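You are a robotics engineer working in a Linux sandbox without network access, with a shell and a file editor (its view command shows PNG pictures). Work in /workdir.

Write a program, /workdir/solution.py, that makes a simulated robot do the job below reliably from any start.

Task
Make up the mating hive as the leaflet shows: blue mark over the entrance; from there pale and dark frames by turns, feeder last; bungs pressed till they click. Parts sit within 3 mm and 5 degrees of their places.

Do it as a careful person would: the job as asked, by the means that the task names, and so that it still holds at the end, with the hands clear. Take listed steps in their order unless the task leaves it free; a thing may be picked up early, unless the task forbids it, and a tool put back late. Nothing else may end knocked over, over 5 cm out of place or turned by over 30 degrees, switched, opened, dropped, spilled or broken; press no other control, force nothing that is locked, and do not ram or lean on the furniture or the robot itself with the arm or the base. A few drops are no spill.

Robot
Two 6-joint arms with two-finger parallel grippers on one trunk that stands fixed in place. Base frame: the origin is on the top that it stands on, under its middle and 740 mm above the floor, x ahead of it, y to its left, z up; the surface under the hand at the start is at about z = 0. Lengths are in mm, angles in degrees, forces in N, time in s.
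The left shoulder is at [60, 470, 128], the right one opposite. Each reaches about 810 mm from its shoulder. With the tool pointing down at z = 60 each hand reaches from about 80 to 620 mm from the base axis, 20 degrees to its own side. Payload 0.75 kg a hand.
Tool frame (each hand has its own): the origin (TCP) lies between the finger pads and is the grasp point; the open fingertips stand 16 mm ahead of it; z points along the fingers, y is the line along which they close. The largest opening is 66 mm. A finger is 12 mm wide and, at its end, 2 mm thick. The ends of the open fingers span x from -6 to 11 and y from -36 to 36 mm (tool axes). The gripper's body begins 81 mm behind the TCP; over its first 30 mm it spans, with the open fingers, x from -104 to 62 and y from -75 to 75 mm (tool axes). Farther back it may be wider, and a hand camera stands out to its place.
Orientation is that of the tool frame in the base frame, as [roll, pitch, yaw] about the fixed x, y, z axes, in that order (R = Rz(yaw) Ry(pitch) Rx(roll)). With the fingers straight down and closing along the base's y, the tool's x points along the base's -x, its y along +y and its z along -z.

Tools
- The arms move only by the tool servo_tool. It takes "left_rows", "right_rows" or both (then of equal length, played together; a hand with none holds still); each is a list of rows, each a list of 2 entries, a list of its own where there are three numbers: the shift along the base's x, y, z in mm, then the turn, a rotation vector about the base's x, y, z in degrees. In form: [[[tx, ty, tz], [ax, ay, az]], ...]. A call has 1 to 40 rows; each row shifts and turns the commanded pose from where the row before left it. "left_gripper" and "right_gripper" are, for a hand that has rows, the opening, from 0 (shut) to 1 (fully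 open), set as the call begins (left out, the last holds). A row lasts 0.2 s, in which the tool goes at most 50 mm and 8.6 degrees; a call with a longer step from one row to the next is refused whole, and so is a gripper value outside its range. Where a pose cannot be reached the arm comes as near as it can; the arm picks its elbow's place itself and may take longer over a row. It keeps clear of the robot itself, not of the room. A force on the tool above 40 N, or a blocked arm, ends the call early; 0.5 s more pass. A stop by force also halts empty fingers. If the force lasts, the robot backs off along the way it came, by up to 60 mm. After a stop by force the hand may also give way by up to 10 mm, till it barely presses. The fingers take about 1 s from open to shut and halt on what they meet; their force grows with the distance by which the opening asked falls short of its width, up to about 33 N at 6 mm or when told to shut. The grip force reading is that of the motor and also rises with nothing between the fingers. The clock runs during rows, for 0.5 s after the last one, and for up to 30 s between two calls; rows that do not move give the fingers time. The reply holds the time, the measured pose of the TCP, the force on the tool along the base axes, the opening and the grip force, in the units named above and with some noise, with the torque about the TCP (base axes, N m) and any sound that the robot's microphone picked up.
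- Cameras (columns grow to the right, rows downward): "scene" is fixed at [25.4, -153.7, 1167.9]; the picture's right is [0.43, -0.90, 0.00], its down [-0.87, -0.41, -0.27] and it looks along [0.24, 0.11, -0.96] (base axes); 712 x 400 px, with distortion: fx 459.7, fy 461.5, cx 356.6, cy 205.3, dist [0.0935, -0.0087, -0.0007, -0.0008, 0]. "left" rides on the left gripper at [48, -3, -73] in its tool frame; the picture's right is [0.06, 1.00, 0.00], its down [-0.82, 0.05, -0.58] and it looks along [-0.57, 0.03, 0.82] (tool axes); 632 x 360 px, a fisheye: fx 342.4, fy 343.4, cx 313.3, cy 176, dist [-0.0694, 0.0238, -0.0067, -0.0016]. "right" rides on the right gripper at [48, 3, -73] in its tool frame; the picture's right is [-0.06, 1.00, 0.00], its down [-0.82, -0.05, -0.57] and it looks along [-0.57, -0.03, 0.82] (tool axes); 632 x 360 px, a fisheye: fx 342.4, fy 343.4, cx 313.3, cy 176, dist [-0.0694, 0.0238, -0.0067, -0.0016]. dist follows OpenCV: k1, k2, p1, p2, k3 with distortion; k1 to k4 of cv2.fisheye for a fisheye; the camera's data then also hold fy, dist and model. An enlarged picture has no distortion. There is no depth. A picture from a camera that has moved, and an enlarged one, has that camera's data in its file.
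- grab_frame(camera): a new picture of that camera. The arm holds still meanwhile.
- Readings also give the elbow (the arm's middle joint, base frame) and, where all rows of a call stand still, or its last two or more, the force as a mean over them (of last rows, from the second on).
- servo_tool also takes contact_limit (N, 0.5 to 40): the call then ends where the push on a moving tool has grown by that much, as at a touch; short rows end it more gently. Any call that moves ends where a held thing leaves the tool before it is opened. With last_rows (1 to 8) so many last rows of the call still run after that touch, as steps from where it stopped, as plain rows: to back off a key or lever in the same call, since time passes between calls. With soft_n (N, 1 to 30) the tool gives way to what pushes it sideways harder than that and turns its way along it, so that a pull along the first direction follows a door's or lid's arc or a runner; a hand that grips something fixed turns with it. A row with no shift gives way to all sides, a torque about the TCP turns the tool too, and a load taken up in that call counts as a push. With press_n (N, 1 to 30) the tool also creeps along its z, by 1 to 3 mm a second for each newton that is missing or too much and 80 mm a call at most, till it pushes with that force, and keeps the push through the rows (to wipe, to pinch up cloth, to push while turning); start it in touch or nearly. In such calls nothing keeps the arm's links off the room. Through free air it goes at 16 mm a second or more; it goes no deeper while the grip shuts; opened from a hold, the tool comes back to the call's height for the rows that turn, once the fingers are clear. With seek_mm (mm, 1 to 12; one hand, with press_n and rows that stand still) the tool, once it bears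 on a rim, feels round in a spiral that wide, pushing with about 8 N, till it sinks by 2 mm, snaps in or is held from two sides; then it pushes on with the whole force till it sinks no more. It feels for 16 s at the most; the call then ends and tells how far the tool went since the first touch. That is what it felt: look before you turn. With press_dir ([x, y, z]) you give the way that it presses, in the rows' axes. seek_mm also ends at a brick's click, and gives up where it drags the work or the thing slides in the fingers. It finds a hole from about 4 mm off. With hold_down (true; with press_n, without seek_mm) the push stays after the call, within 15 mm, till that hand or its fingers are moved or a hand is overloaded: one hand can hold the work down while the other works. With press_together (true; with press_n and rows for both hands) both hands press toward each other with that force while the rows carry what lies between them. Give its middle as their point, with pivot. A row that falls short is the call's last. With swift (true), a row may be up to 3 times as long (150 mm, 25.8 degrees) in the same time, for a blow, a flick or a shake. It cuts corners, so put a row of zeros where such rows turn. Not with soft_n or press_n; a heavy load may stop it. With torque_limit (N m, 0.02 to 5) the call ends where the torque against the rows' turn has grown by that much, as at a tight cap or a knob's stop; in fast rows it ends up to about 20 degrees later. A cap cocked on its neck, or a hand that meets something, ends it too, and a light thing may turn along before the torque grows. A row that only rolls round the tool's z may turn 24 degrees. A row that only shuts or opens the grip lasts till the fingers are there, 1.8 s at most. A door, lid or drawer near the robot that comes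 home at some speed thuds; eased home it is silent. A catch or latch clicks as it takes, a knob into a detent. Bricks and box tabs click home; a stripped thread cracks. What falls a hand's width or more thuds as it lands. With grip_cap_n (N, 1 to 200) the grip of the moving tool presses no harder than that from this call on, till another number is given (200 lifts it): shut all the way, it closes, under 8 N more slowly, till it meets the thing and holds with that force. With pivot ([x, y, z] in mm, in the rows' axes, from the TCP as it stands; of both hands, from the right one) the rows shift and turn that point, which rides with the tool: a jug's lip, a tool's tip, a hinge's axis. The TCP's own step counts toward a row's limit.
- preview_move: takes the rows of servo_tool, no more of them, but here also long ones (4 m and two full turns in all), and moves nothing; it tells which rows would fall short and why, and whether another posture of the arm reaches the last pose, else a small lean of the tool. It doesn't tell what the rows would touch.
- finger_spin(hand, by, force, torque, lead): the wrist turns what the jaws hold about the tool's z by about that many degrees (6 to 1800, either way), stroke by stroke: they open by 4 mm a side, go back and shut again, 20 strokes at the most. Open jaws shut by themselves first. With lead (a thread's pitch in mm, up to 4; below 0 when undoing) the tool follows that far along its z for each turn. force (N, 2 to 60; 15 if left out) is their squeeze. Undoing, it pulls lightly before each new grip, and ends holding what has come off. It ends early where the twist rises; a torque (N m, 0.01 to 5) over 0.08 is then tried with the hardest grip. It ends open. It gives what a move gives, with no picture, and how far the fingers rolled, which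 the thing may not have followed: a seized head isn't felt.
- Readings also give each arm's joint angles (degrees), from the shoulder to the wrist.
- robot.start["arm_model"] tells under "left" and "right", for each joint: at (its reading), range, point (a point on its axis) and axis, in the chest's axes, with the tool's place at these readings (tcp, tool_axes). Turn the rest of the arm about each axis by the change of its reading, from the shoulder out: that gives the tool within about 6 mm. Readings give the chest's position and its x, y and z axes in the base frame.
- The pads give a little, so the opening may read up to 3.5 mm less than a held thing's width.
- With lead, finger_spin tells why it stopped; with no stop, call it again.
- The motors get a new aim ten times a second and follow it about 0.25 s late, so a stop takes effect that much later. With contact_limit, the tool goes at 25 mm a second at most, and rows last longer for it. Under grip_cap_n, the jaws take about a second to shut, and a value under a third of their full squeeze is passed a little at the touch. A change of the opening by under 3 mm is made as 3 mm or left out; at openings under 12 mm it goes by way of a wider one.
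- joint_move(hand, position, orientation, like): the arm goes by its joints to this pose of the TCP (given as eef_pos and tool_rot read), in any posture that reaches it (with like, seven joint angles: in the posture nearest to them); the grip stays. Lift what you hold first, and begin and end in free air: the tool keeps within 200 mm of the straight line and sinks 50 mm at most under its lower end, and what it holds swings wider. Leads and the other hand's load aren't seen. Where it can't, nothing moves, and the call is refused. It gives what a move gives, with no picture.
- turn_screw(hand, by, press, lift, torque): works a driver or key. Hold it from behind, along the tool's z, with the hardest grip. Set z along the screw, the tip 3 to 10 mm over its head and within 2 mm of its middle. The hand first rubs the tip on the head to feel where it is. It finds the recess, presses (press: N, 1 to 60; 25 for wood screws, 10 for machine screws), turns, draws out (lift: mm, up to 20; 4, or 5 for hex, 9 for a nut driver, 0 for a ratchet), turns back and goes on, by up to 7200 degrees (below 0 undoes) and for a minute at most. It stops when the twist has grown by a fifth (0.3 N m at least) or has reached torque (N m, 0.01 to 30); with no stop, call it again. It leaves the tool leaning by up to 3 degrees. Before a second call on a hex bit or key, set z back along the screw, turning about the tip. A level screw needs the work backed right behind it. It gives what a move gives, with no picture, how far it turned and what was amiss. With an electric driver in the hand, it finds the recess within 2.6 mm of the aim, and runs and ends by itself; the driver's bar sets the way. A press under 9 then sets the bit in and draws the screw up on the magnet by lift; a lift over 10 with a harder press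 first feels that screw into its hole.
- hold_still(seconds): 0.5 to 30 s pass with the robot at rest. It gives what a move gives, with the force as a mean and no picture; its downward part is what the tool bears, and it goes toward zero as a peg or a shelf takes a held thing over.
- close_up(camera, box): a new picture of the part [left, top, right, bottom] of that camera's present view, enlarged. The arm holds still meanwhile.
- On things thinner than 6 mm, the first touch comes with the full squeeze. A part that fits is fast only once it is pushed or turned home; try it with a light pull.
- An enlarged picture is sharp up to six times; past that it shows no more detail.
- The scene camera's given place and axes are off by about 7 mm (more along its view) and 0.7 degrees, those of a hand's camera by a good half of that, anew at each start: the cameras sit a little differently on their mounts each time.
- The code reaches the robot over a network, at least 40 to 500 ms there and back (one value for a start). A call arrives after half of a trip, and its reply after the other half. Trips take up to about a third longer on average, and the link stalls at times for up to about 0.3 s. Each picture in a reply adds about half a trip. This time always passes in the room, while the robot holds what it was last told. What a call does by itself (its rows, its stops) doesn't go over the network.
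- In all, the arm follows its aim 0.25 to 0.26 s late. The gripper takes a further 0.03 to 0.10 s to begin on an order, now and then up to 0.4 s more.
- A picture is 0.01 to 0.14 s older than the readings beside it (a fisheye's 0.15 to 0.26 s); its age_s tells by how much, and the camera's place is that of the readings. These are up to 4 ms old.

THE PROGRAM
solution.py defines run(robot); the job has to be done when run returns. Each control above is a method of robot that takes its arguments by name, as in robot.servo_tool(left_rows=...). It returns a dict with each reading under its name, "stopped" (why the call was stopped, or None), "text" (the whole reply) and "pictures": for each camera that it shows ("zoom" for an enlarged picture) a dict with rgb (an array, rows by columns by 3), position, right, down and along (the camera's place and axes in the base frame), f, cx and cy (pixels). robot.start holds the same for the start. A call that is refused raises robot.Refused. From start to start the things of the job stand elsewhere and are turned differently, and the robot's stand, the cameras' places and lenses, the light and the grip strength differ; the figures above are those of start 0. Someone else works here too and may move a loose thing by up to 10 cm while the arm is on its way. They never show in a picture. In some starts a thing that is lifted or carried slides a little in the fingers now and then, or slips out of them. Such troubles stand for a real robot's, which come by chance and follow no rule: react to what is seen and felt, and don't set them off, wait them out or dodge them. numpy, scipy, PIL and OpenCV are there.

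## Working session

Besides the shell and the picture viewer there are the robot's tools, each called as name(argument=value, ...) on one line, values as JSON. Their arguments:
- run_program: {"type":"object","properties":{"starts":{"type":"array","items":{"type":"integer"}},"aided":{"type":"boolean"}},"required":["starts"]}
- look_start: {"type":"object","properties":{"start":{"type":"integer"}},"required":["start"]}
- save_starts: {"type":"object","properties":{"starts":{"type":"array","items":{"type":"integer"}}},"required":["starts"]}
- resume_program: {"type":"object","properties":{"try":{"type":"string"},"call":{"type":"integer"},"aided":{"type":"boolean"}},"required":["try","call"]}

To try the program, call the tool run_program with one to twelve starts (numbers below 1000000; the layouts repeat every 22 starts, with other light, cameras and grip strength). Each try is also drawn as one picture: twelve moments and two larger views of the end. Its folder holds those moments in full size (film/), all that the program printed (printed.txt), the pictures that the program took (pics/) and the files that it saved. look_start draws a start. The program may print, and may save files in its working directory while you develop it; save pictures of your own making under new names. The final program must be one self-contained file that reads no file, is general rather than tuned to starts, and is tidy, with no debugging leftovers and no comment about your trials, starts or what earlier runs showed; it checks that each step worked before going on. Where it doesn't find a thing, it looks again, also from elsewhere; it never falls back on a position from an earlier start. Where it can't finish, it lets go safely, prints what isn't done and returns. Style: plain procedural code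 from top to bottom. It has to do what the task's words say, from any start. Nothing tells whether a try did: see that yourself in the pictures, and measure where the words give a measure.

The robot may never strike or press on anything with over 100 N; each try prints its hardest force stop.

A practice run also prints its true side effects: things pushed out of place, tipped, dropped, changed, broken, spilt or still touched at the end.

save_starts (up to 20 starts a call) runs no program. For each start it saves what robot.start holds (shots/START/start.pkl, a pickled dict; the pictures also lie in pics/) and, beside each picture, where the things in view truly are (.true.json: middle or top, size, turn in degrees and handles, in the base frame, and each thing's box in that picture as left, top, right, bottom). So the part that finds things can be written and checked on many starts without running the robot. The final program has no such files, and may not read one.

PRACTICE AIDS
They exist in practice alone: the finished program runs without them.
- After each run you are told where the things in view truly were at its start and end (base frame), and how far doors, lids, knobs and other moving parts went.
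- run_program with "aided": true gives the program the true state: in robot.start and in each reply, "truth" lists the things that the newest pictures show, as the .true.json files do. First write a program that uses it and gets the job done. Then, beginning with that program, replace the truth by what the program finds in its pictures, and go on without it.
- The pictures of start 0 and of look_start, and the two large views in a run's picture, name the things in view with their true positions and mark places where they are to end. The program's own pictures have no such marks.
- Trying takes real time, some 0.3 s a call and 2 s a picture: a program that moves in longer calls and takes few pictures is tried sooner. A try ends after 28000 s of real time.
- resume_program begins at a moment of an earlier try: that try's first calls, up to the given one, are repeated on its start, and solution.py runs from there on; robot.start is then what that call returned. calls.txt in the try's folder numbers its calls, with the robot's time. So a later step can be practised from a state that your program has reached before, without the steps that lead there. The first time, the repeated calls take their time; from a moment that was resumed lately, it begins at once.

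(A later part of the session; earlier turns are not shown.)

```bash
cd /workdir && cat src/f_motion.py src/g_plan.py
```

```text
# ---------------------------------------------------------------------------
# Moving. Friction stops each joint short of its order, so the order leads the joint
# by an amount that is learnt for each of its two directions.
# ---------------------------------------------------------------------------

FULL_OPENING = 66.0
FRICTION_LEADS = ((-0.17, -2.1, -0.75, -0.2, -0.35, -0.2), (0.17, -0.1, 0.15, 0.2, 0.2, 0.2))
STIFFNESS = np.array([170, 225, 370, 67, 110, 30]) * 1000 * DEG ** 2


class Mishap(Exception):
    """A step did not go as planned; the parts have to be looked at again."""


def read_tool(reply, hand):
    return pose(reply[hand + "_eef_pos"], Rotation.from_euler("xyz", reply[hand + "_tool_rot"], degrees=True).as_matrix())


def take_readings(job, reply):
    """Notes both arms' joints, refined by the finer reading of the tool's pose, the openings, and any click."""
    job.clicked |= any(sound in str(reply.get("heard")) for sound in ("snap", "click"))
    for hand, arm in job.arms.items():
        joints = np.delete(np.array(reply[hand + "_joint angles"], float), 2)
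        tool, grain = chain(hand, joints)[-1], spread(0.1, 0.1)
        slopes = jacobian(hand, joints, tool[:3, 3]) / grain[:, None]
        arm.joints = joints + np.linalg.solve(slopes.T @ slopes + 100 * np.eye(6), slopes.T @ (twist_to(read_tool(reply, hand), tool) / grain))
        arm.width = reply[hand + "_gripper_width"]
    return reply


def new_arm(hand):
    return SimpleNamespace(hand=hand, joints=None, order=None, lead=np.array(FRICTION_LEADS),
                           width=FULL_OPENING, errors=np.zeros(18), covariance=np.diag(ERROR_DOUBT ** 2), sightings=[],
                           given_mount=None, mount=None, lens=None, held=None, grip=None)


def sync_order(job, arm, rise=0.0):
    """Gives the arm a known order, which rows alone can't do."""
    at = shifted(chain(arm.hand, arm.joints + arm.lead.mean(0))[-1], (0, 0, rise))
    angles = Rotation.from_matrix(at[:3, :3]).as_euler("xyz", degrees=True)
    take_readings(job, job.robot.joint_move(hand=arm.hand, position=list(at[:3, 3]), orientation=list(angles), like=list(np.insert(arm.joints, 2, 0))))
    arm.order = joints_for(arm.hand, at)[0]


def send(job, arm, orders, **options):
    """Plays joint orders as rows of servo_tool, and returns the last reply."""
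    tools = [chain(arm.hand, order)[-1] for order in [arm.order, *orders]]
    rows = []
    for twist in map(twist_to, tools[1:], tools):
        parts = int(max(np.linalg.norm(twist[:3]) / 48, np.linalg.norm(twist[3:]) / DEG / 8.3)) + 1
        rows += [[list(twist[:3] / parts), list(twist[3:] / DEG / parts)]] * parts
    for first in range(0, len(rows), 40):
        reply = take_readings(job, job.robot.servo_tool(**{arm.hand + "_rows": rows[first:first + 40]}, **options))
        if reply["stopped"]:
            arm.order = arm.joints + arm.lead.mean(0)
            raise Mishap(f"the {arm.hand} arm was stopped: {reply['stopped']}")
    arm.order = orders[-1]
    return reply


def set_opening(job, arm, width):
    return send(job, arm, [arm.order], **{arm.hand + "_gripper": width / FULL_OPENING})


def drive(job, arm, path, pace=30.0, free=True, **options):
    """Follows a path of joints from rest to rest, at up to pace mm a row. In free air it also learns the leads."""
    path = np.array(path)
    tools = [chain(arm.hand, joints)[-1] for joints in path]
    lengths = np.cumsum([0] + [max(np.multiply(gap(a, b), (1, 5))) + 1e-6 for a, b in zip(tools, tools[1:])])
    share = np.linspace(0, 1, int(1.6 * lengths[-1] / pace) + 3)
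    steps = np.stack([np.interp(lengths[-1] * (1 - np.cos(np.pi * share)) / 2, lengths, column) for column in path.T], 1)
    moving, onward = np.ptp(path, axis=0) > 0.04, np.diff(steps, axis=0) > 0
    leads = np.where(moving, np.where(onward, arm.lead[1], arm.lead[0]), arm.order - path[0])
    reply = send(job, arm, steps + np.r_[leads[:1], leads], **options)
    for joint in np.flatnonzero(moving & free):
        side = int(onward[-1, joint])
        change = 0.8 * (arm.order[joint] - arm.joints[joint] - arm.lead[side, joint])
        arm.lead[side, joint] += change
        arm.lead[1 - side, joint] += change * 0.7 * (lengths[-1] > 20)
    return reply


def glide(job, arm, goal, pace=12.0, free=True):
    """Moves the hand along a straight line."""
    start = hand_at(arm)
    shares = np.linspace(0, 1, int(max(np.multiply(gap(goal, start), (1, 4))) / 10) + 2)
    path, spare = joints_to(arm, many_nudged(start, shares[:, None] * twist_to(goal, start)))
    if spare[1:].min() < -4 or np.abs(np.diff(path, axis=0)).max() > 30:
        raise Mishap(f"the {arm.hand} arm can't reach along its line")
    return drive(job, arm, path, pace, free)


def settle(job, arm, goal, point=FINGERTIP, within=(0.6, 0.6, 1.5), free=True):
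    """Corrects the hand's pose until a point that rides with it is near enough to where it should be."""
    for _ in range(5):
        at = hand_at(arm)
        if (np.abs(carry(at, point) - carry(goal, point)) < within).all() and gap(at, goal)[1] < 0.6:
            break
        glide(job, arm, goal, 8, free)


def bear_down(job, arm, point, forces):
    """Pushes straight down at a point with each force in turn, until something clicks. Each joint is ordered as far on as it yields."""
    per_newton = -jacobian(arm.hand, arm.joints + arm.errors[6:12], point)[2] / STIFFNESS
    ease = arm.joints + arm.lead.mean(0) + np.clip(20 * per_newton, -1, 1) * np.ptp(arm.lead, axis=0) / 2
    for force in forces:
        reply = send(job, arm, np.linspace(arm.order, ease + force * per_newton, 3)[1:])
        if job.clicked or reply[arm.hand + "_force"][2] > 34:
            break


def relax(job, arm):
    send(job, arm, np.linspace(arm.order, arm.joints + arm.lead.mean(0), 3)[1:])


# ---------------------------------------------------------------------------
# Planning: clear routes, places to look from, and which hand holds a part how.
# ---------------------------------------------------------------------------

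APPROACH = 55.0
REST_JOINTS = np.array([5.0, -15, 85, 0, 100, 0])


def obstacles(job, but=()):
    fixed = [(TABLE, np.eye(4)), (MAST, np.eye(4))] + [(ARM_FOOT, pose(shoulder(hand) * (1, 1, 0))) for hand in OTHER]
    if "board" in job.things:
        fixed.append((LEAFLET_ROOM, job.things["board"].at))
    return fixed + [(thing.form, thing.at) for name, thing in job.things.items() if name not in but]


def hand_shapes(arm, at, width=None):
    held = [(arm.held.form, at @ arm.grip)] if arm.held else []
    return [(fingers(round(arm.width if width is None else width)), at), (PALM, at)] + held


def arm_shapes(arm, joints=None):
    """The upper arm, the forearm, the hand and what it holds."""
    joints = arm.joints if joints is None else joints
    links = chain(arm.hand, joints + arm.errors[6:12])
    return [(UPPER_ARM_LINK, links[1]), (FOREARM_LINK, links[2])] + hand_shapes(arm, hand_at(arm, joints))


def room_around(job, arm, joints, enough=20.0):
    """How far the arm is from the things, and, with a wider berth, from the other arm."""
    shapes = arm_shapes(arm, joints)
    things = apart(shapes[1:], obstacles(job, but=[arm.held.name] if arm.held else []), enough)
    return min(things, apart(shapes, arm_shapes(job.arms[OTHER[arm.hand]]), enough + 25) - 25)


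def raised(arm, joints, height):
    """The joints for the hand that much higher, drawn toward the shoulder as far as the reach asks."""
    at = shifted(hand_at(arm, joints), (0, 0, height))
    inward = unit((shoulder(arm.hand) - carry(at, (0, 0, -WRIST_TO_TCP))) * (1, 1, 0))
    options, spare = joints_to(arm, np.array([shifted(at, inward * by) for by in range(0, 200, 20)]))
    return options[np.argmax(spare > 8)] if (spare > 8).any() else joints


def route(job, arm, goal):
    """Corners in joint space by which the arm gets to the goal without coming near anything."""
    start, random = arm.joints, np.random.default_rng(len(arm.sightings))
    ends = [(hand_at(arm, joints), room_around(job, arm, joints)) for joints in (start, goal)]
    strays = np.linspace(start, goal, 200) + random.normal(size=(200, 6)) * (20, 15, 25, 20, 20, 40) - (0, 10, 10, 0, 0, 0)
    strays = np.clip(strays, (-100, -60, 25, -100, 25, -165), (130, 60, 150, 100, 115, 165))
    corners = [start, goal] + [raised(arm, joints, height) for joints in (start, (start + goal) / 2, goal) for height in (50, 100, 170)]
    corners = np.array(corners + [joints for joints in strays if hand_at(arm, joints)[2, 2] < -0.6])
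    lengths = np.abs(corners[:, None] - corners) @ (9, 9, 6, 3, 4, 2)

    def roomy(joints):
        at = hand_at(arm, joints)
        return room_around(job, arm, joints) >= min([20] + [room - 1.5 + 0.12 * sum(gap(at, end)) for end, room in ends])

    @cache
    def clear(a, b):
        between = np.linspace(corners[a], corners[b], int(lengths[a, b] / 25) + 2)[1:]
        return all(map(roomy, random.permutation(between)))

    costs = lengths + 300
    for _ in range(600):
        totals, onward = dijkstra(costs, indices=1, return_predecessors=True)
        if np.isinf(totals[0]):
            break
        path = [0]
        while path[-1] != 1:
            path.append(onward[path[-1]])
        blocked = next((leg for leg in [*zip(path, path), *zip(path, path[1:])] if not clear(*leg)), None)
        if not blocked:
            return corners[path]
        a, b = blocked if blocked[0] != blocked[1] else (blocked[0], slice(None))
        costs[a, b] = costs[b, a] = np.inf
    raise Mishap(f"the {arm.hand} arm has no clear way")


def viewpoint(job, arm, sights, avoid=(), across=None):
    """The joints from which the arm's camera best sees these shapes, clear of the shapes to avoid and not along the line across."""
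    target = carry(sights[0][1], (sights[0][0]["low"] + sights[0][0]["high"]) / 2)
    hands = []
    for heading, lean, distance in product(range(0, 360, 20), (-25, -10, 5, 20), (220, 280, 350)):
        turn = hand_turn(heading, lean)
        hands.append(pose(target - turn @ carry(arm.mount, (0, 0, distance)), turn))
    options, spare = joints_to(arm, np.array(hands))
    screens = obstacles(job, but=[name for name, thing in job.things.items() if any(thing.at is at for _, at in sights)])
    best = (-np.inf, None)
    for joints in [arm.joints, *options[spare > 12]]:
        shapes, camera = arm_shapes(arm, joints), hand_at(arm, joints) @ arm.mount
        offset = carry(inverse(camera), target)
        value = -np.linalg.norm(offset) / 700 - np.hypot(*offset[:2]) / 300 - np.abs(joints - arm.joints).sum() / 2500
        value += 0.1 * (joints is arm.joints) - (0 if across is None else 0.4 * (camera[:3, 2] @ across) ** 2)
        if value + 0.6 > best[0] and apart(shapes[1:], screens + list(sights), 45) > 40 and apart(shapes, avoid, 70) > 65:
            seen = [len(outline(arm.lens, camera, form, at, screens + list(avoid[:4]))[0]) / len(form["points"]) for form, at in sights]
            best = max(best, (value + min(np.mean(seen), 0.6), joints), key=lambda choice: choice[0])
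    return best[1]


def resting_places(job, thing):
    """Poses in which a part can be set down on the way, to be taken up again differently."""
    board, others = job.things["board"].at, obstacles(job, but=[thing.name, "board"])[1:]
    if thing.form is FRAME:
        return [board @ pose((x, RACK_Y, 12.5)) for x in RACK_SLOTS]
    spots = []
    for x, y in [*product(range(-260, 101, 40), range(-400, 401, 40)), carry(inverse(board), thing.home[:3, 3])[:2]]:
        inside = min(160 - abs(x), 440 - abs(y))
        spot = carry(board, (x, y, 9 if inside > 0 else 0))
        if abs(inside) > 35 and spot[0] > 150:
            free = apart([(SMALL_BUNG, pose(spot))], others + [(BOARD, shifted(board, (0, 0, -20)))], 150)
            spots.append((free - 0.15 * np.linalg.norm(spot - thing.at[:3, 3]), spot))
    chosen = [spots[-1][1]]
    for _, spot in sorted(spots, key=lambda choice: -choice[0]):
        if len(chosen) < 5 and all(np.linalg.norm(spot - other) > 90 for other in chosen[1:]):
            chosen.append(spot)
    rests = thing.kind.rests[:2]
    return [rest_on(thing.kind, spot, spin("z", yaw) @ rest) for spot in chosen for rest in rests for yaw in range(0, 360, 30)]


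def rest_on(part, spot, turn):
    """The pose of a part so turned, with its middle over the spot."""
    return pose(spot - (turn @ part.middle) * (1, 1, 0) - (0, 0, (part.form["corners"] @ turn[2]).min()), turn)


def hold_costs(arm, hands, lift):
    """A quick cost for each pose of the hand, which is infinite out of reach or in the table."""
    backed, lifted = hands.copy(), hands.copy()
    backed[..., :3, 3] -= APPROACH * hands[..., :3, 2]
    lifted[..., 2, 3] += lift
    (joints, spare), (upper, spare_lifted) = joints_to(arm, hands), joints_to(arm, lifted)
    spare = np.minimum.reduce([spare, spare_lifted, joints_to(arm, backed)[1]])
    lowest = (hands[..., 2, :3] @ PALM["corners"].T).min(-1) + hands[..., 2, 3]
    lean, look = (np.arccos(np.clip(-hands[..., 2, :3] @ way, -1, 1)) / DEG for way in ((0, 0, 1), arm.mount[:3, 2]))
    cost = 25 / (np.maximum(spare, 0) + 2) + (lean / 45) ** 2 + (look / 80) ** 2 + 30 * hands[..., 2, 1] ** 2 + (joints[..., 5] / 200) ** 2
    return np.where((spare > 2) & (lowest > 3) & (lean < 62) & (np.abs(upper - joints).max(-1) < 60), cost, np.inf)


def opening_for(width):
    return min(width + 12, FULL_OPENING)


def meets_itself(job, arm, at):
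    """Whether the robot would refuse this pose for being too near its own foot."""
    if np.linalg.norm((at[:3, 3] - shoulder(arm.hand))[:2]) > 270:
        return False
    path = np.r_[np.linspace(arm.order, REST_JOINTS, 3), np.linspace(REST_JOINTS, joints_to(arm, shifted(at, (0, 0, -5)))[0], 5)[1:]]
    tools = [chain(arm.hand, joints)[-1] for joints in path]
    rows = [[list(twist[:3]), list(twist[3:] / DEG)] for twist in map(twist_to, tools[1:], tools)]
    return "no clear posture" in job.robot.preview_move(**{arm.hand + "_rows": rows})["text"]


def crowding(job, arm, thing, place, at, width, in_hand=False):
    """The cost of the hand's nearness to other things while it holds a part there; infinite where it would touch them."""
    others, backed = obstacles(job, but=[thing.name]) + ([] if in_hand else [(thing.form, place)]), at @ pose((0, 0, -APPROACH))
    tips = 2 * in_hand + min(apart([(fingers(round(opening_for(width))), at @ pose((0, 0, -back)))], others, 4) for back in (0, 12, 30))
    if tips < 1:
        return np.inf
    palm = 2 * in_hand + apart([(PALM, at), (PALM, backed), (fingers(FULL_OPENING), backed)], others, 20)
    return np.inf if palm < 3 or meets_itself(job, arm, at) else 1.5 / tips + 6 / (palm - 1)


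def plan_move(job, thing, goal):
    """The first move of the cheapest way to get a part to its goal: the arm, its grasp and width, and where it sets the part down."""
    part, arms = thing.kind, list(job.arms.values())
    holder = next((arm for arm in arms if arm.held is thing), None)
    grasps = part.grasps + ([(inverse(holder.grip), holder.width, 0)] if holder else [])
    held_as, widths, extras = (np.array(column) for column in zip(*grasps))
    in_hand = (arms.index(holder) + 1) * len(grasps) - 1 if holder else None
    for most_moves in (1, 4):
        places = [thing.home if holder else thing.at, goal] + (resting_places(job, thing) if most_moves > 1 else [])
        poses = [place @ (part.likenesses if index or holder else part.takings) for index, place in enumerate(places)]
        table = [np.concatenate([hold_costs(arm, alike @ held_as[:, None], part.lift) for arm in arms]) for alike in poses]
        for index, place in enumerate(places[2:], 2):
            if apart([(thing.form, shifted(place, (0, 0, 9)))], obstacles(job, but=[thing.name]), 9) < (0 if thing.form is FRAME else 8):
                table[index][:] = np.inf
        best, checked = np.array([costs.min(1) for costs in table]), set()
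        for _ in range(3000):
            steps = cheapest_moves(best, np.tile(extras, 2), most_moves, in_hand)
            steps = [(place, hold, table[place][hold].argmin()) for place, hold in steps]
            hands = [poses[place][like] @ held_as[hold % len(grasps)] for place, hold, like in steps]
            unchecked = [(step, at) for step, at in zip(steps, hands) if step not in checked]
            if not unchecked:
                break
            (place, hold, like), at = unchecked[0]
            table[place][hold, like] += crowding(job, arms[hold // len(grasps)], thing, places[place], at, widths[hold % len(grasps)], hold == in_hand)
            best[place, hold] = table[place][hold].min()
            checked.add((place, hold, like))
        if steps and not unchecked:
            down = 0 if holder else 1
            place, hold, like = steps[down]
            return SimpleNamespace(arm=arms[hold // len(grasps)], width=widths[hold % len(grasps)], grasp=inverse(thing.at) @ hands[0],
                                   like_grasp=held_as[hold % len(grasps)], place=poses[place][like], hand=hands[down], last=place == 1)
    raise Mishap(f"no hand can bring the {thing.name} to its place")


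def cheapest_moves(costs, extras, most_moves, first_hold):
    """The places and holds, in turn taking up and setting down, that lead from place 0 (or from a hold) to place 1."""
    at_place, trail, outcomes = np.where(np.arange(len(costs)) == 0, 0, np.inf), [], []
    for move in range(most_moves):
        taking = at_place[:, None] + costs
        holding = taking.min(0) + extras + 10
        if move == 0 and first_hold is not None:
            holding = np.where(np.arange(len(holding)) == first_hold, 0, np.inf)
        at_place = (holding + costs).min(1)
        trail.append((taking.argmin(0), (holding + costs).argmin(1)))
        outcomes.append(at_place[1])
    steps, place = [], 1
    for sources, holds in reversed(trail[:np.argmin(outcomes) + 1] if np.isfinite(min(outcomes)) else []):
        steps = [(sources[holds[place]], holds[place]), (place, holds[place])] + steps
        place = sources[holds[place]]
    return steps[first_hold is not None:]
```

```bash
cd /workdir && cat src/h_look.py src/i_survey.py src/j_work.py src/k_job.py
```

```text
# ---------------------------------------------------------------------------
# Looking with the hands' cameras.
# ---------------------------------------------------------------------------

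def travel(job, arm, goal):
    """Brings the arm to these joints by a clear route; an empty hand opens on the way."""
    for corner in route(job, arm, goal)[1:]:
        opening = {arm.hand + "_gripper": 1.0} if (corner == goal).all() and not arm.held else {}
        if np.abs(corner - arm.joints).max() > 0.5 or (opening and arm.width < FULL_OPENING - 2):
            drive(job, arm, np.linspace(arm.joints, corner, 12), 28 if arm.held else 42, **opening)


def screen_arms(job, view, camera):
    """Notes in a view where the arms and the mast stand in its way."""
    shapes = [(MAST, np.eye(4))]
    for arm in job.arms.values():
        shapes += arm_shapes(arm)[2:3] if arm is view["arm"] else arm_shapes(arm)[:4]
    view["screens"] = [(form, inverse(camera) @ at) for form, at in shapes]
    return view


def hand_view(job, arm, close=False):
    """A new picture from a hand's camera, of its whole view or enlarged about the middle."""
    if close:
        half = int(0.4 * arm.lens["f"])
        x, y = int(arm.lens["cx"]), int(arm.lens["cy"])
        picture = job.robot.close_up(camera=arm.hand, box=[x - half, y - half, x + half, y + half])["pictures"]["zoom"]
    else:
        picture = job.robot.grab_frame(camera=arm.hand)["pictures"][arm.hand]
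    return screen_arms(job, dict(make_view(picture), arm=arm, joints=arm.joints), hand_at(arm) @ arm.mount)


def find_mount(arm, views):
    """Finds where the camera sits on its hand, from the open fingers in its pictures."""
    items = {"fingers": item(np.eye(4), None, finger_outline()), "camera": item(arm.given_mount, doubt_of(arm.given_mount, 3, 0.5))}
    shots = [(dict(view, screens=[]), "camera") for view in views]
    best_fit(shots, items, "camera", search(shots, items, "camera"), (8, 5, 3, 3))
    arm.mount = items["camera"]["at"]
    arm.lens = dict(views[0], screens=[(fingers(FULL_OPENING), inverse(arm.mount))])
    return items["camera"]


def camera_item(job, view):
    if view["arm"] is None:
        return item(job.scene_camera, doubt_of(job.scene_camera, 1, 0.1))
    camera, slopes = error_slopes(view["arm"], view["joints"])
    return item(camera, np.linalg.cholesky(2 * slopes @ view["arm"].covariance @ slopes.T + np.diag(spread(1.2, 0.35) ** 2)))


def look(job, views, thing=None, doubt=None):
    """Finds the cameras, named by their numbers, from the firm things and then the thing itself, and notes the sightings."""
    items = {name: item(other.at, None, other.form, other.firm) for name, other in job.things.items()}
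    shots = [(view, number) for number, view in enumerate(views)]
    for view, number in shots:
        items[number] = camera_item(job, view)
        fit([(view, number)], items, (8, 5, 3))
        if view["arm"] and items[number]["count"] > 60 and (len(view["arm"].sightings) < 3 or items[number]["score"] < 0.3):
            best_fit([(view, number)], items, number, [items[number]["at"]] + search([(view, number)], items, number, 4000))
    if thing:
        items[thing.name] = item(thing.at, doubt, thing.form)
        best_fit(shots, items, thing.name, [thing.at] + search(shots, items, thing.name, keep=3))
    fit(shots, items, (3, 2))
    for view, number in shots:
        if view["arm"] and items[number]["count"] > 60 and items[number]["score"] > 0.3:
            earlier = [sighting for sighting in view["arm"].sightings if sighting[0] is not view["joints"]]
            view["arm"].sightings = earlier + [(view["joints"], items[number]["at"], items[number]["covariance"])]
            learn_errors(view["arm"])
    return items


def found(result):
    return result["count"] > 20 and result["score"] > 0.3


def examine(job, views, thing, shift, turn):
    """Finds a resting thing that is within about shift mm and turn degrees of where it is believed to be."""
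    middle = pose(carry(thing.at, (thing.form["low"] + thing.form["high"]) / 2))
    result = look(job, views, thing, doubt_of(thing.at, shift, turn, middle))[thing.name]
    if found(result):
        thing.at = result["at"]
    return found(result)


def examine_held(job, arm, watcher):
    """Finds how the held part sits in the fingers."""
    thing, views = arm.held, [hand_view(job, arm)] + ([hand_view(job, watcher, close=True)] if watcher else [])
    for scale in (1, 3):
        thing.at = hand_at(arm) @ arm.grip
        doubt = doubt_of(thing.at, np.multiply((2.5, 1.5, 2.5), scale), np.multiply((3, 4, 3), scale), hand_at(arm) @ pose(FINGERTIP))
        result = look(job, views, thing, doubt)[thing.name]
        if found(result):
            thing.at, arm.grip = result["at"], inverse(hand_at(arm)) @ result["at"]
            break
    return found(result)


def calibrate(job):
    """Lets each hand look at the board from several sides, to learn where its camera sits and how its arm errs."""
    floor, board = job.things["floor"], job.things["board"]
    for arm in job.arms.values():
        hands, views = [], [arm.lens]
        for y, heading, lean, distance in product((-80, 0), range(0, 360, 20), (-35, -20, -5, 10), (260, 320, 380)):
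            turn = hand_turn(heading, lean)
            hands.append(pose(carry(board.at, (-30, y, 30)) - turn @ carry(arm.mount, (0, 0, distance)), turn))
        options, spare = joints_to(arm, np.array(hands))
        options = [joints for joints in options[(spare > 15) & (np.abs(options[:, 5]) < 130)] if room_around(job, arm, joints, 55) > 50]
        distances = -np.abs(np.array(options) - REST_JOINTS).sum(1)
        for count in range(5):
            joints = options[distances.argmax()]
            travel(job, arm, joints)
            views.append(hand_view(job, arm))
            if count < 2:
                find_mount(arm, views)
            examine(job, views[-1:], floor, (1, 1, 0.2), (0.1, 0.1, 0.5))
            distances = np.minimum(distances if count else np.inf, np.linalg.norm((np.array(options) - joints) * (2, 2, 2, 1, 1, 0.4), axis=1))
        if len(arm.sightings) < 2:
            raise Mishap(f"the {arm.hand} camera can't make out the board")
        travel(job, arm, REST_JOINTS)


# ---------------------------------------------------------------------------
# Finding the things.
# ---------------------------------------------------------------------------

WORK_AREA = box(30, 630, -630, 630, 0, 110)


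def stitched(pictures):
    """One picture from several enlargements of the same camera's view."""
    f = pictures[0]["f"]
    corners = np.array([[(np.array(corner) - (p["cx"], p["cy"])) * f / p["f"] for corner in ((0, 0), p["rgb"].shape[1::-1])] for p in pictures])
    centre, size = -corners.min((0, 1)), np.ptp(corners, axis=(0, 1)).astype(int)
    total = 0
    for picture in pictures:
        scale = f / picture["f"]
        inside = cv2.distanceTransform(np.pad(np.ones(np.subtract(picture["rgb"].shape[:2], 2), np.uint8), 1), cv2.DIST_L1, 3)[..., None]
        warp = np.c_[scale * np.eye(2), centre - scale * np.array([picture["cx"], picture["cy"]])]
        total = total + cv2.warpAffine(np.dstack([picture["rgb"] * inside, inside]), warp, tuple(size))
    return dict(pictures[0], rgb=total[..., :3] / np.maximum(total[..., 3:], 1e-6), cx=centre[0], cy=centre[1])


def scene_view(job):
    """A new, enlarged picture of the work area from the scene camera."""
    lens = job.scene_lens
    pixels = to_pixels(lens, carry(inverse(lens["given"]), WORK_AREA))
    low, high = np.clip([pixels.min(0), pixels.max(0)], 0, lens["size"])
    zoom = np.clip(1.05 * np.linalg.norm(lens["given"][:3, 3] - WORK_AREA.mean(0)) / lens["f"], 1.5, 5)
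    tile = np.minimum(lens["size"] / zoom, high - low)
    corners = product(*map(np.linspace, low, high - tile, np.ceil((high - low - 10) / (tile - 10)).astype(int)))
    pictures = [job.robot.close_up(camera="scene", box=[int(x) for x in np.r_[corner, corner + tile]])["pictures"]["zoom"] for corner in corners]
    return screen_arms(job, dict(make_view(stitched(pictures)), arm=None), job.scene_camera)


def balance(job, view, camera):
    """Balances a view's colours on the board's top."""
    if "board" in job.things:
        points = carry(job.things["board"].at, list(product(range(-150, 151, 20), range(-430, 431, 20), [9.5])))
        pixels, shown = in_sight(view, camera, points, obstacles(job))
        if shown.sum() > 20:
            view["balance"] = (BOARD_COLOUR / np.maximum(np.median(sample(view["rgb"], pixels[shown]), 0), 40)).astype(np.float32)


def share_of(colour, view, camera, points, screens):
    """How much of the points that a view shows has this colour; None if it shows few of them."""
    pixels, shown = in_sight(view, camera, points, screens)
    return sample(tint(view, colour), pixels[shown]).mean() if shown.mean() > 0.3 else None


def unclaimed_tint(job, view, camera, thing):
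    """Where the thing's colour is near in a view, except on other things of that colour."""
    likeness = cv2.blur(tint(view, thing.colour), (3, 3))
    for other in job.things.values():
        if other.colour == thing.colour and other is not thing:
            for corners in carry(inverse(camera) @ other.at, other.form["corners"]).reshape(-1, 8, 3):
                if corners[:, 2].min() > 20:
                    cv2.fillConvexPoly(likeness, cv2.convexHull(to_pixels(view, corners).astype(np.int32)), 0)
    return cv2.dilate(likeness, np.ones((9, 9), np.uint8))


def spots_near(job, thing, middle, radius):
    """A grid of places in the work area, each on top of whatever is there."""
    low, size = WORK_AREA.min(0)[:2], np.ptp(WORK_AREA, axis=0)[:2].astype(int)
    heights = np.zeros(size[::-1], np.float32)
    solids = [solid for form, at in obstacles(job, but=[thing.name]) for solid in carry(at, form["corners"]).reshape(-1, 8, 3)]
    for solid in sorted(solids, key=lambda solid: solid[:, 2].max()):
        cv2.fillConvexPoly(heights, cv2.convexHull((solid[:, :2] - low).astype(np.int32)), solid[:, 2].max())
    step = 8 if np.ptp(thing.form["corners"], axis=0).max() > 150 else 5
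    rows, columns = np.mgrid[:size[1]:step, :size[0]:step].reshape(2, -1)
    spots = np.c_[columns + low[0], rows + low[1], heights[rows, columns]]
    return spots[(np.linalg.norm(spots[:, :2] - middle[:2], axis=1) < radius) & (spots[:, 2] < 168)]


def top_edges(form, turn):
    """About 40 points and directions on the edges that show from anywhere above a shape so turned."""
    eyes = [turn.T @ eye for eye in product((-3000, 3000), (-3000, 3000), [7000])]
    kept = np.flatnonzero(~np.any([hidden(eye, form["points"], [(form, np.eye(4))]) for eye in eyes], axis=0))
    kept = kept[np.linspace(0, len(kept) - 1, 40).astype(int)]
    return form["points"][kept], form["ways"][kept]


def likely_poses(view, camera, thing, colouring, spots, keep):
    """The poses, resting on the spots, in which the thing's top edges best meet edges of its colour."""
    part, layers, choices = thing.kind, nearness(view, 5) * colouring, []
    lifted = carry(inverse(camera), spots + (0, 0, part.middle[2]))
    size = 2 * int(np.ptp(part.form["corners"], axis=0).max() * view["f"] / np.median(np.abs(lifted[:, 2])) / 3) + 1
    spots = spots[(lifted[:, 2] > 20) & (sample(cv2.blur(colouring, (size, size)), to_pixels(view, lifted)) > 0.1)]
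    for rest in part.rests if len(spots) else ():
        points, ways = top_edges(part.form, rest)
        yaws = range(0, 180, 180 if abs(rest[2, 2]) > 0.5 else 15) if part.form["drums"] else range(0, 180, 5)
        stances = np.array([rest_on(part, np.zeros(3), spin("z", yaw) @ rest) for yaw in yaws])
        poses, values = np.tile(np.eye(4), (len(spots), 1, 1)), []
        for stance in stances:
            poses[:] = stance
            poses[:, :3, 3] += spots
            values.append(rewards(view, inverse(camera) @ poses, points, ways, layers))
        stance_of, value = np.argmax(values, 0), np.max(values, 0)
        for _ in range(keep):
            best = value.argmax()
            choices.append((value[best], shifted(stances[stance_of[best]], spots[best])))
            value[np.linalg.norm(spots - spots[best], axis=1) < 25] = -1
    return [at for value, at in choices if value > max(0.08, 0.6 * max(choice[0] for choice in choices))]


def marked_end(job, view, camera, body, at):
    """The body's pose with its blue mark at -x; None if neither the view nor what was known tells which end that is."""
    patch = np.array(list(product([-104], (-9, 0, 9), (45, 52, 59))))
    screens = [(body.form, at)] + obstacles(job, but=[body.name])
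    ends = [at, at @ pose(turn=BACK)]
    for end, other_end in (ends, ends[::-1]):
        blue = share_of("blue", view, camera, carry(end, patch), screens)
        if blue is not None and unit(carry(inverse(end), camera[:3, 3]) - patch[4])[0] < -0.1 and not 0.1 < blue < 0.4:
            return end if blue > 0.25 else other_end
    return next((end for end in ends if body.at is not None and gap(end, body.at)[1] < 45), None)


def locate(job, view, thing, radius=2000):
    """Searches a view for a resting thing, within the radius of where it was, and enters it among the known things if it is there."""
    cameras = look(job, [view]) if "board" in job.things else {0: item(view["given"])}
    camera, part = cameras[0]["at"], thing.kind
    balance(job, view, camera)
    colouring = unclaimed_tint(job, view, camera, thing)
    spots = spots_near(job, thing, np.zeros(3) if thing.at is None else carry(thing.at, part.middle), radius)
    guesses = likely_poses(view, camera, thing, colouring, spots, 2 if radius < 100 else 4)
    guesses += [] if thing.at is None else [thing.at]
    if part.form is FRAME:
        guesses += [at for at in slots(job) if thing.at is None or gap(at, thing.at)[0] < radius]
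    others = {name: item(other.at, None, other.form, False) for name, other in job.things.items() if other is not thing}
    best_value, best = 0, None
    for guess in guesses:
        tilt = 15 if part.form["drums"] else 3
        doubt = doubt_of(guess, (5, 5, 3), (tilt, tilt, 3), pose(carry(guess, part.middle)))
        items = {**others, 0: item(camera), thing.name: item(guess, doubt, part.form)}
        best_fit([(view, 0)], items, thing.name, [guess] + search([(view, 0)], items, thing.name, 600, 1))
        for turn in (UPRIGHT, BACK) if len(part.likenesses) == 1 else (UPRIGHT,):
            result = item(items[thing.name]["at"] @ pose(turn=turn), doubt, part.form)
            fit([(view, 0)], {**items, thing.name: result}, (3, 2))
            points = outline(view, camera, part.form, result["at"], screens_for(items, thing.name))[0]
            pixels = to_pixels(view, carry(inverse(camera) @ result["at"], points))
            merit = result["score"] * sample(colouring, pixels).mean() if len(points) > 0.2 * len(part.form["points"]) else 0
            value = (merit - 0.3) * np.sqrt(len(points))
            if value > best_value and apart([(part.form, result["at"])], obstacles(job, but=[thing.name]), 0) > -7:
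                best_value, best = value, result["at"]
    if best is not None and part.form is BODY:
        best = marked_end(job, view, camera, thing, best)
    if best is not None:
        thing.at, job.things[thing.name] = best, thing
    return best is not None


def slots(job):
    """The poses in which a frame can hang, in the rack and in the body."""
    hung = [job.things["board"].at @ pose((x, RACK_Y, 12.5)) for x in RACK_SLOTS]
    return hung + [job.things["body"].at @ pose((x, 0, 12)) for x in HIVE_SLOTS if "body" in job.things and job.things["body"].firm]


def new_thing(name, part, colour):
    return SimpleNamespace(name=name, kind=KINDS.get(part), form=KINDS[part].form if part else BOARD, colour=colour, at=None, home=None, firm=False)


def find_board(job, view):
    """Finds the floor and the board under it in the scene view, and with them the camera's true pose."""
    floor, board = new_thing("floor", "floor", "green"), new_thing("board", None, None)
    if not locate(job, view, floor):
        return False
    outcomes = []
    for yaw in yaw_of(floor.at) + np.array([0, 180]):
        at = pose(floor.at[:3, 3] * (1, 1, 0), spin("z", yaw))
        items = {"floor": item(shifted(at, (0, 0, 9)), None, FLOOR), "board": item(at @ pose((0.7, 0, 0)), None, BOARD),
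                 0: item(view["given"], doubt_of(view["given"], (10, 10, 10), (0.8, 0.8, 1.2), at))}
        outcomes.append((best_fit([(view, 0)], items, 0, search([(view, 0)], items, 0), (8, 5, 3, 2)), items))
    items = max(outcomes, key=lambda outcome: outcome[0])[1]
    del job.things["floor"]
    if items[0]["score"] > 0.25:
        job.scene_camera = items[0]["at"]
        for thing in (board, floor):
            thing.at, thing.firm, job.things[thing.name] = items[thing.name]["at"], True, thing
    return "board" in job.things


def read_rack(job, view):
    """Tells the frames in the rack apart by the colours of their top bars."""
    balance(job, view, job.scene_camera)
    bar = [(0, y, 70) for y in (-48, -38, -28, 28, 38, 48)] + [(0, y, 85.5) for y in (-8, 0, 8)]
    for at in slots(job):
        waiting = [thing for thing in job.parts.values() if thing.form is FRAME and thing.name not in job.things]
        shares = {colour: share_of(colour, view, job.scene_camera, carry(at, bar), [(FRAME, at)]) or 0 for colour in ("pink", "brown", "pale")}
        thing = next((thing for thing in waiting if shares[thing.colour] >= max(0.45, *shares.values())), None)
        if thing:
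            thing.at, job.things[thing.name] = at, thing


# ---------------------------------------------------------------------------
# Taking a part up and setting it down.
# ---------------------------------------------------------------------------

def backed(at, by=APPROACH):
    return at @ pose((0, 0, -by))


def post_watcher(job, thing, move):
    """Moves the other arm out of the way, to where it can watch the part being set down. Returns it if it can."""
    arm, other = move.arm, job.arms[OTHER[move.arm.hand]]
    stations = [shifted(move.hand, (0, 0, thing.kind.mouth + 6)), shifted(move.hand, (0, 0, thing.kind.lift + 20)), backed(move.hand)]
    if not arm.held:
        stations += [thing.at @ move.grasp, backed(thing.at @ move.grasp), shifted(thing.at @ move.grasp, (0, 0, thing.kind.lift))]
    avoid = sum((arm_shapes(arm, joints_to(arm, at)[0])[:4] for at in stations), [])
    sights = [(thing.form, shifted(move.place, (0, 0, thing.kind.mouth + 6)))]
    joints = viewpoint(job, other, sights, avoid, (move.hand @ arm.mount)[:3, 2])
    goal = REST_JOINTS if joints is None else joints
    if goal is not other.joints:
        if apart(arm_shapes(other, goal), arm_shapes(arm), 70) < 60:
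            travel(job, arm, REST_JOINTS)
        travel(job, other, goal)
    return None if joints is None else other


def check_hold(arm, width):
    if not width - 4.5 < arm.width < width + 5:
        raise Mishap(f"the {arm.hand} hand doesn't hold the part: its fingers are {arm.width} mm apart")


def take(job, thing, move):
    """Looks at the part from close by, grips it and lifts it. Returns False if it has to be planned anew."""
    arm, planned = move.arm, thing.at
    travel(job, arm, joints_to(arm, backed(thing.at @ move.grasp))[0])
    if not examine(job, [hand_view(job, arm)], thing, (5, 5, 2), (2, 2, 3)):
        raise Mishap(f"the {thing.name} is not where it was")
    goal = thing.at @ move.grasp
    if max(gap(goal, planned @ move.grasp)) > 8:
        return False
    set_opening(job, arm, opening_for(move.width))
    glide(job, arm, backed(goal, 22), 16)
    settle(job, arm, backed(goal, 22), within=(1.5, 1.5, 3))
    glide(job, arm, goal, 8)
    settle(job, arm, goal, within=(1, 1, 1))
    set_opening(job, arm, 0)
    check_hold(arm, move.width)
    slip = inverse(hand_at(arm)) @ goal
    arm.held, arm.grip, thing.home = thing, pose(slip[:3, 3] * (1, 0, 1)) @ inverse(move.like_grasp), thing.at
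    glide(job, arm, shifted(hand_at(arm), (0, 0, thing.kind.lift)), 12)
    check_hold(arm, move.width)
    return True


def lower(job, arm, goal, height):
    """Lowers the hand step by step from that height until it lags behind, and returns how far it stays above the goal."""
    for aim in np.linspace(height, 0, int(height / 6) + 2)[1:]:
        glide(job, arm, shifted(goal, (0, 0, aim)), 6, free=False)
        if hand_at(arm)[2, 3] - goal[2, 3] > aim + 6:
            break
    else:
        bear_down(job, arm, carry(hand_at(arm), FINGERTIP), [3])
    return hand_at(arm)[2, 3] - goal[2, 3]


def let_go(job, arm):
    """Opens the fingers a little with the arm at ease, and draws them back."""
    arm.held.at, at = hand_at(arm) @ arm.grip, hand_at(arm)
    relax(job, arm)
    arm.held = None
    set_opening(job, arm, opening_for(arm.width))
    glide(job, arm, backed(at), 14)


def put(job, move, watcher):
    """Carries the held part to its place, lines it up by sight, lowers it and lets go."""
    arm, thing, width = move.arm, move.arm.held, move.arm.width
    part = thing.kind
    travel(job, arm, joints_to(arm, shifted(move.hand, (0, 0, part.lift)))[0])
    heights = [part.lift] * (part.lift > part.mouth + 30) + [part.mouth + 6] * 4
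    for attempt, height in enumerate(heights):
        check_hold(arm, width)
        if attempt or height < part.lift:
            glide(job, arm, shifted(move.place @ inverse(arm.grip), (0, 0, height)), 14)
        examine_held(job, arm, watcher)
        goal = move.place @ inverse(arm.grip)
        point = carry(arm.grip, part.middle)
        settle(job, arm, shifted(goal, (0, 0, height - 1)), point, (0.5, 0.5, 3) if height < part.lift else (2, 2, 4))
        if height < part.lift and lower(job, arm, goal, height - 1) < 2.5:
            break
    let_go(job, arm)


def press_home(job, arm, bung):
    """Presses a bung that stands in its hole with the shut fingertips, until it clicks."""
    turn, top = hand_at(arm)[:3, :3], carry(bung.at, (0, 0, 22))
    tip = min((FINGERTIP + (side, 0, 0) for side in (-4, 4)), key=lambda corner: turn[2] @ corner)
    touch = pose(top - turn @ tip, turn)
    set_opening(job, arm, 0)
    glide(job, arm, shifted(touch, (0, 0, 10)), 14)
    settle(job, arm, shifted(touch, (0, 0, 6)), within=(2, 2, 3))
    glide(job, arm, touch, 5, free=False)
    bear_down(job, arm, top, range(4, 60, 4))
    relax(job, arm)
    glide(job, arm, backed(shifted(touch, (0, 0, 10))), 14)


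# ---------------------------------------------------------------------------
# The job.
# ---------------------------------------------------------------------------

def begin(robot):
    job = SimpleNamespace(robot=robot, arms={hand: new_arm(hand) for hand in OTHER}, things={}, clicked=False)
    take_readings(job, robot.start)
    for hand, arm in job.arms.items():
        view = make_view(robot.start["pictures"][hand])
        arm.given_mount = inverse(read_tool(robot.start, hand)) @ view["given"]
        find_mount(arm, [view])
        sync_order(job, arm, 30)
    return job


def misplaced(thing, goal):
    """How far a part is from its place, as a share of what is allowed."""
    middle = pose(thing.kind.middle)
    if thing.form["drums"]:
        return max(gap(thing.at @ middle, goal @ middle)[0] / 2.2, np.arccos(min(thing.at[:3, 2] @ goal[:3, 2], 1)) / DEG / 8)
    return min(max(np.divide(gap(thing.at @ middle, goal @ like @ middle), (2.2, 3.5))) for like in thing.kind.likenesses)


def install(job, thing, goal):
    """Brings one part to its place and makes sure that it sits there."""
    for _ in range(1):
        move = plan_move(job, thing, goal)
        watcher = post_watcher(job, thing, move)
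        if not move.arm.held and not take(job, thing, move):
            continue
        put(job, move, watcher)
        shots = [hand_view(job, move.arm)] + ([hand_view(job, watcher, close=True)] if watcher else [])
        if examine(job, shots, thing, 2.5, 2.5) and misplaced(thing, goal) < 1:
            return True
    return False
```

```bash
cd /workdir && cat devhook.py t23.py x6.py build.py truth.py devworld.py; ls runs
```

```text
# practice only: logging hooks, appended to hive.py
def hook(robot,seconds):
    import sys,time,pickle; sys.path.insert(0,'/workdir')
    import dev; dev.watchdog(seconds); G=globals(); S=SimpleNamespace(n=0,t0=time.time(),calls=0,leads=[],looks=[]); G['DEV']=S
    def wrap(name):
        def deco(f):
            old=G[name]; G[name]=lambda *a,**k:f(old,*a,**k)
        return deco
    def say(*a): print(f'[{time.time()-S.t0:4.0f} c{S.calls}]',*a,flush=True)
    G['say']=say
    for m in ('servo_tool','joint_move','grab_frame','close_up','preview_move','hold_still'):
        def count(m=m,old=getattr(robot,m)):
            def f(**k):
                S.calls+=1; r=old(**k); S.last=r
                if 'truth' in r and m in('grab_frame','close_up'): S.truth=r['truth']
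                for key in r:
                    if key=='heard': say('   SOUND',key,r[key])
                return r
            return f
        try: setattr(robot,m,count())
        except Exception as e: print('no hook',e)
    def overlay(view,camera,items,focus):
        im=np.clip(view['rgb'],0,255).astype(np.uint8)[...,::-1].copy()
        for n,t in items.items():
            if t['seen']:
                p,w=outline(view,camera,t['form'],t['at'],screens_for(items,n))
                if len(p):
                    for q in traces(view,inverse(camera)@t['at'],p,w)[0]: cv2.circle(im,tuple(np.round(q*16).astype(int)),11,(255,0,255) if n==focus else (255,160,0),-1,cv2.LINE_AA,4)
        return im
    G['overlay']=overlay
    @wrap('look')
    def _(old,job,shots,thing=None,*a,**k):
        before={h:(hand_at(job.arms[h]) if h in job.arms else None) for _,h in shots}; at=thing.at if thing else None
        state=pickle.dumps(dict(things={n:(t.at,t.firm) for n,t in job.things.items()},arms={h:{k:(v.name if k=='held' and v else v) for k,v in vars(x).items() if k!='lens'} for h,x in job.arms.items()},
            shots=[({k:(v.astype(np.uint8) if k=='rgb' else v) for k,v in view.items() if k not in('gx','gy','distances','nearness','screens')},h) for view,h in shots],thing=thing.name if thing else None,a=a))
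        items=old(job,shots,thing,*a,**k); S.n+=1; open(f'look{S.n:03d}.pkl','wb').write(state); out=f'  look{S.n}'
        for view,h in shots:
            cv2.imwrite(f'ov{S.n:03d}_{h}.jpg',overlay(view,items[h]['at'],items,thing.name if thing else None))
            if before[h] is not None:
                e=twist_to(hand_at(job.arms[h]),before[h]); out+=f" {h[0]}:{items[h]['count']}/{items[h]['score']:.2f} d{e[:3].round(1)}{np.linalg.norm(e[3:])/DEG:.1f}"
        if thing:
            r=items[thing.name]; e=twist_to(r['at'],at); out+=f" | {thing.name} {r['count']}/{r['score']:.2f} at{r['at'][:3,3].round(1)} d{e[:3].round(1)}{(e[3:]/DEG).round(1)}"
        say(out); return items
    @wrap('find_mount')
    def _(old,arm,views):
        r=old(arm,views); e=twist_to(arm.mount,arm.given_mount); 0 and say('  mount',arm.hand,r['count'],round(r['score'],2),e[:3].round(1),(e[3:]/DEG).round(2)); return r
    @wrap('plan_move')
    def _(old,job,thing,goal):
        m=old(job,thing,goal); z=m.hand[:3,2]
        say('PLAN',thing.name,m.arm.hand,'held' if m.arm.held else '','w',m.width,'tip',carry(m.grasp,FINGERTIP).round(),f"lean {np.degrees(np.arccos(-z[2])):.0f}@{np.degrees(np.arctan2(z[1],z[0])):.0f} cam{'under' if m.hand[2,0]<0 else 'top'}",'goal' if m.last else 'REST',m.place[:3,3].round(1)); return m
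    @wrap('settle')
    def _(old,job,arm,goal,point=FINGERTIP,*a,**k):
        c=S.calls; old(job,arm,goal,point,*a,**k); say('   settle',S.calls-c,(carry(hand_at(arm),point)-carry(goal,point)).round(1),round(gap(hand_at(arm),goal)[1],1))
    @wrap('lower')
    def _(old,job,arm,goal,*a,**k):
        r=old(job,arm,goal,*a,**k); e=twist_to(hand_at(arm),goal); say('   lower',e[:3].round(1),(e[3:]/DEG).round(1),'F',S.last.get(arm.hand+'_force'),'w',arm.width); return r
    @wrap('check_hold')
    def _(old,arm,width):
        if abs(arm.width-getattr(S,'w',0))>0.25: say('   width',arm.width,'of',width)
        S.w=arm.width; old(arm,width)
    @wrap('drive')
    def _(old,job,arm,path,pace=30.0,free=True,**k):
        q0=arm.joints; r=old(job,arm,path,pace,free,**k); path=np.array(path)
        S.leads.append((arm.hand,q0,path[-1],path[-1]-path[max(len(path)-2,0)],arm.order,arm.joints,free,arm.held.name if arm.held else None))
        if len(S.leads)%20==0: pickle.dump(S.leads,open('leads.pkl','wb'))
        if np.abs(arm.joints-path[-1]).max()>3: say('   OFF',arm.hand,(arm.joints-path[-1]).round(1),r['text'][-200:].replace('\n',' '))
        return r
    S.sends=[]
    @wrap('send')
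    def _(old,job,arm,orders,**k):
        r=old(job,arm,orders,**k); S.sends.append((arm.hand,arm.order,arm.joints,r[arm.hand+'_force'],r.get(arm.hand+'_torque'),arm.held.name if arm.held else None))
        if getattr(S,'push',0): say('    push',r[arm.hand+'_force'],twist_to(hand_at(arm),S.push[0])[:3].round(1))
        return r
    @wrap('bear_down')
    def _(old,job,arm,point,forces):
        S.push=[hand_at(arm)] if len(forces)>1 else 0
        try: old(job,arm,point,forces)
        finally: S.push=0
    return S
def truth_things(robot,start=None):
    import devworld
    T={t['name']+(str(t['centre'][0]) if 'frame' in t['name'] else ''):t for t in (robot.start['truth'] if isinstance(robot.start['truth'],list) else robot.start['truth']['things'])}
    out=devworld.world(None,T)
    for n,t in out.items():
        t.kind=None if t.kind is None else KINDS[next(k for k,v in devworld.KINDS.items() if v is t.kind)]
        t.form=t.kind.form if t.kind else {'board':BOARD,'floor':FLOOR}[n]
    return out
def save(job,tag):
    import pickle
    kn=lambda t:None if t.kind is None else next(k for k,v in KINDS.items() if v is t.kind)
    st=dict(calls=DEV.calls,things={n:dict({k:v for k,v in vars(t).items() if k not in('kind','form')},kind=kn(t)) for n,t in job.things.items()},
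        arms={h:{k:(v.name if k=='held' and v else {a:b for a,b in v.items() if a not in('distances','nearness','gx','gy','rgb')} if k=='lens' else v) for k,v in vars(x).items()} for h,x in job.arms.items()},
        rest={k:v for k,v in vars(job).items() if k not in('robot','arms','things')})
    pickle.dump(st,open(f'ck_{tag}.pkl','wb')); say('CHECKPOINT',tag,'call',DEV.calls)
def restore(robot,path):
    import pickle
    st=pickle.load(open(path,'rb')); job=SimpleNamespace(**dict(dict(robot=robot,arms={},things={},clicked=False),**st['rest']))
    for n,t in st['things'].items():
        k=KINDS.get(t['kind']); job.things[n]=SimpleNamespace(**dict(t,kind=k,form=k.form if k else {'board':BOARD,'floor':FLOOR}[n]))
    for h,x in st['arms'].items():
        job.arms[h]=SimpleNamespace(**dict(vars(new_arm(h)),**dict(x,held=job.things[x['held']] if x['held'] else None)))
    if 'DEV' in globals(): DEV.calls=st['calls']
    return job
import pickle,dev,devworld,sys,time
from hive import *
import hive
NAME={'entrance block':'block','inner cover':'cover','yellow bung':'small bung','red bung':'big bung'}
for s in map(int,sys.argv[1:]):
    st=pickle.load(open(f'shots/{s}/start.pkl','rb')); W=devworld.world(s)
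    job=SimpleNamespace(arms={h:new_arm(h) for h in OTHER},things={},parts={n:new_thing(n,*v[:2]) for n,v in STEPS.items()})
    for a in job.arms.values(): a.joints=REST_JOINTS-(40,0,0,0,0,0)
    v=dict(make_view(stitched(pickle.load(open(f'runs/020_start{s}/tiles.pkl','rb')))),arm=None); job.scene_camera=v['given']; screen_arms(job,v,v['given'])
    t=time.time(); ok=find_board(job,v); print(s,'board',ok,round(time.time()-t),ok and (job.things['floor'].at[:3,3]-W['floor'].at[:3,3]).round(1),ok and round(yaw_of(job.things['floor'].at),1))
    if not ok: continue
    M=W['floor'].at@inverse(job.things['floor'].at); read_rack(job,v); print('  rack',[n[0] for n in job.things][2:])
    for n in ('body','roof','inner cover','entrance block','red bung','yellow bung'):
        t=time.time(); th=job.parts[n]; ok=locate(job,v,th); w=W[NAME.get(n,n)]
        print('  ',n,ok,round(time.time()-t),ok and (carry(M@th.at,th.kind.middle)-carry(w.at,th.kind.middle)).round(1),ok and (round(np.degrees(np.arccos(th.at[:3,2]@w.at[:3,2]))) if 'bung' in n else round(min(gap(M@th.at@l,w.at)[1] for l in th.kind.likenesses))))
def run(robot):
    S=hook(robot,200); import pickle
    job=begin(robot)
    for arm in job.arms.values(): travel(job,arm,REST_JOINTS-(40,0,0,0,0,0))
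    lens=make_view(robot.start['pictures']['scene'])
    pixels=to_pixels(lens,carry(inverse(lens['given']),box(40,620,-620,620,0,110)))
    low,high=np.clip([pixels.min(0),pixels.max(0)],0,lens['size'])
    zoom=1.1*np.linalg.norm(lens['given'][:3,3]-(350,0,0))/lens['f']; tile=np.minimum(lens['size']/zoom,high-low)
    counts=np.ceil((high-low-12)/(tile-12)).astype(int); pics=[]
    for corner in product(*map(np.linspace,low,high-tile,counts)):
        pics.append(robot.close_up(camera='scene',box=[int(v) for v in np.r_[corner,corner+tile]])['pictures']['zoom'])
    pickle.dump(pics,open('tiles.pkl','wb'))
import glob,sys
def build(out='hive.py',extra=()):
    s=''.join(open(f).read() for f in sorted(glob.glob('/workdir/src/*.py')))
    for f in extra: s+='\n\n'+open(f).read()
    open('/workdir/'+out,'w').write(s)
if __name__=='__main__':
    build('hive.py')
    if len(sys.argv)>1: build('solution.py',[a for a in sys.argv[1:] if a!='-'])
import json
def truth(s):
    out={}
    for cam in('scene','left','right'):
        for t in json.load(open(f'/workdir/shots/{s}/pics/000_{cam}.true.json'))['things']:
            out[t['name']+(str(t['centre'][0]) if 'frame' in t['name'] else '')]=t
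    return out
# things from the saved truth (practice only)
from hive import *
from truth import truth
import numpy as np
def new_thing(name,kind,at,form=None,firm=False):
    k=KINDS.get(kind); return SimpleNamespace(name=name,kind=k,form=form or k.form,at=at,home=at,firm=firm)
def world(s,T=None):
    T=T or truth(s); out={}
    c=lambda n:np.array(T[n]['centre'])
    b=c('hive work board')*(1,1,0) if 'hive work board' in T else np.array([375,0,0.])
    out['board']=new_thing('board',None,pose(b),BOARD,True); out['floor']=new_thing('floor',None,pose(b+(-1,0,9)),FLOOR,True)
    for name,kind,tn in(('block','block','entrance block'),('body','body','hive body'),('cover','cover','hive inner cover'),('roof','roof','hive roof'),('big bung','big bung','feed bung'),('small bung','small bung','queen cell bung')):
        if tn not in T: continue
        t=T[tn]; R=spin('z',t['yaw']+90)
        if name=='block': R=R@(spin('y',90) if t['tilt']>45 else spin('x',t['tilt']*np.sign(R[0,1])))
        if 'bung' in name: R=R@spin('y',t['tilt'])
        out[name]=new_thing(name,kind,pose(c(tn)-R@KINDS[kind].middle,R))
    n={'dark':0,'pale':0}
    for x,col in zip(RACK_SLOTS,'dark pale dark feeder pale dark pale'.split()):
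        name=col if col=='feeder' else f'{col} frame {n[col]+1}'; n[col]=n.get(col,0)+1
        out[name]=new_thing(name,'frame',pose(b+(x,RACK_Y,12.5)))
    return out
002_start1
003_start0
004_start0
005_start0
006_start0
007_start0
008_start22
009_start0
010_start0
011_start0
012_start0
013_start0
014_start0
015_start0
016_start0
017_start0
018_start0
019_start0
020_start1
020_start10
020_start12
020_start18
020_start4
020_start5
```

```bash
cd /workdir && python3 build.py && ls v/mos* && python3 -c "
import cv2
for s in (1,4,5,12,18):
    import glob
    for f in glob.glob(f'v/mos*{s}.png'): print(f, cv2.imread(f).shape)
" && cat dev.py | head -40
```

```text
v/mos1.png
v/mos12.png
v/mos18.png
v/mos4.png
v/mos5.png
v/mos1.png (1278, 1536, 3)
v/mos4.png (1408, 1424, 3)
v/mos5.png (860, 1600, 3)
v/mos12.png (944, 1551, 3)
v/mos18.png (974, 1642, 3)
# practice helpers
import pickle,time,threading,os,sys
import numpy as np
np.set_printoptions(precision=2,suppress=True,linewidth=200)
def watchdog(seconds):
    def bark():
        print('WATCHDOG: real time is up',flush=True); os._exit(3)
    t=threading.Timer(seconds,bark); t.daemon=True; t.start()
```

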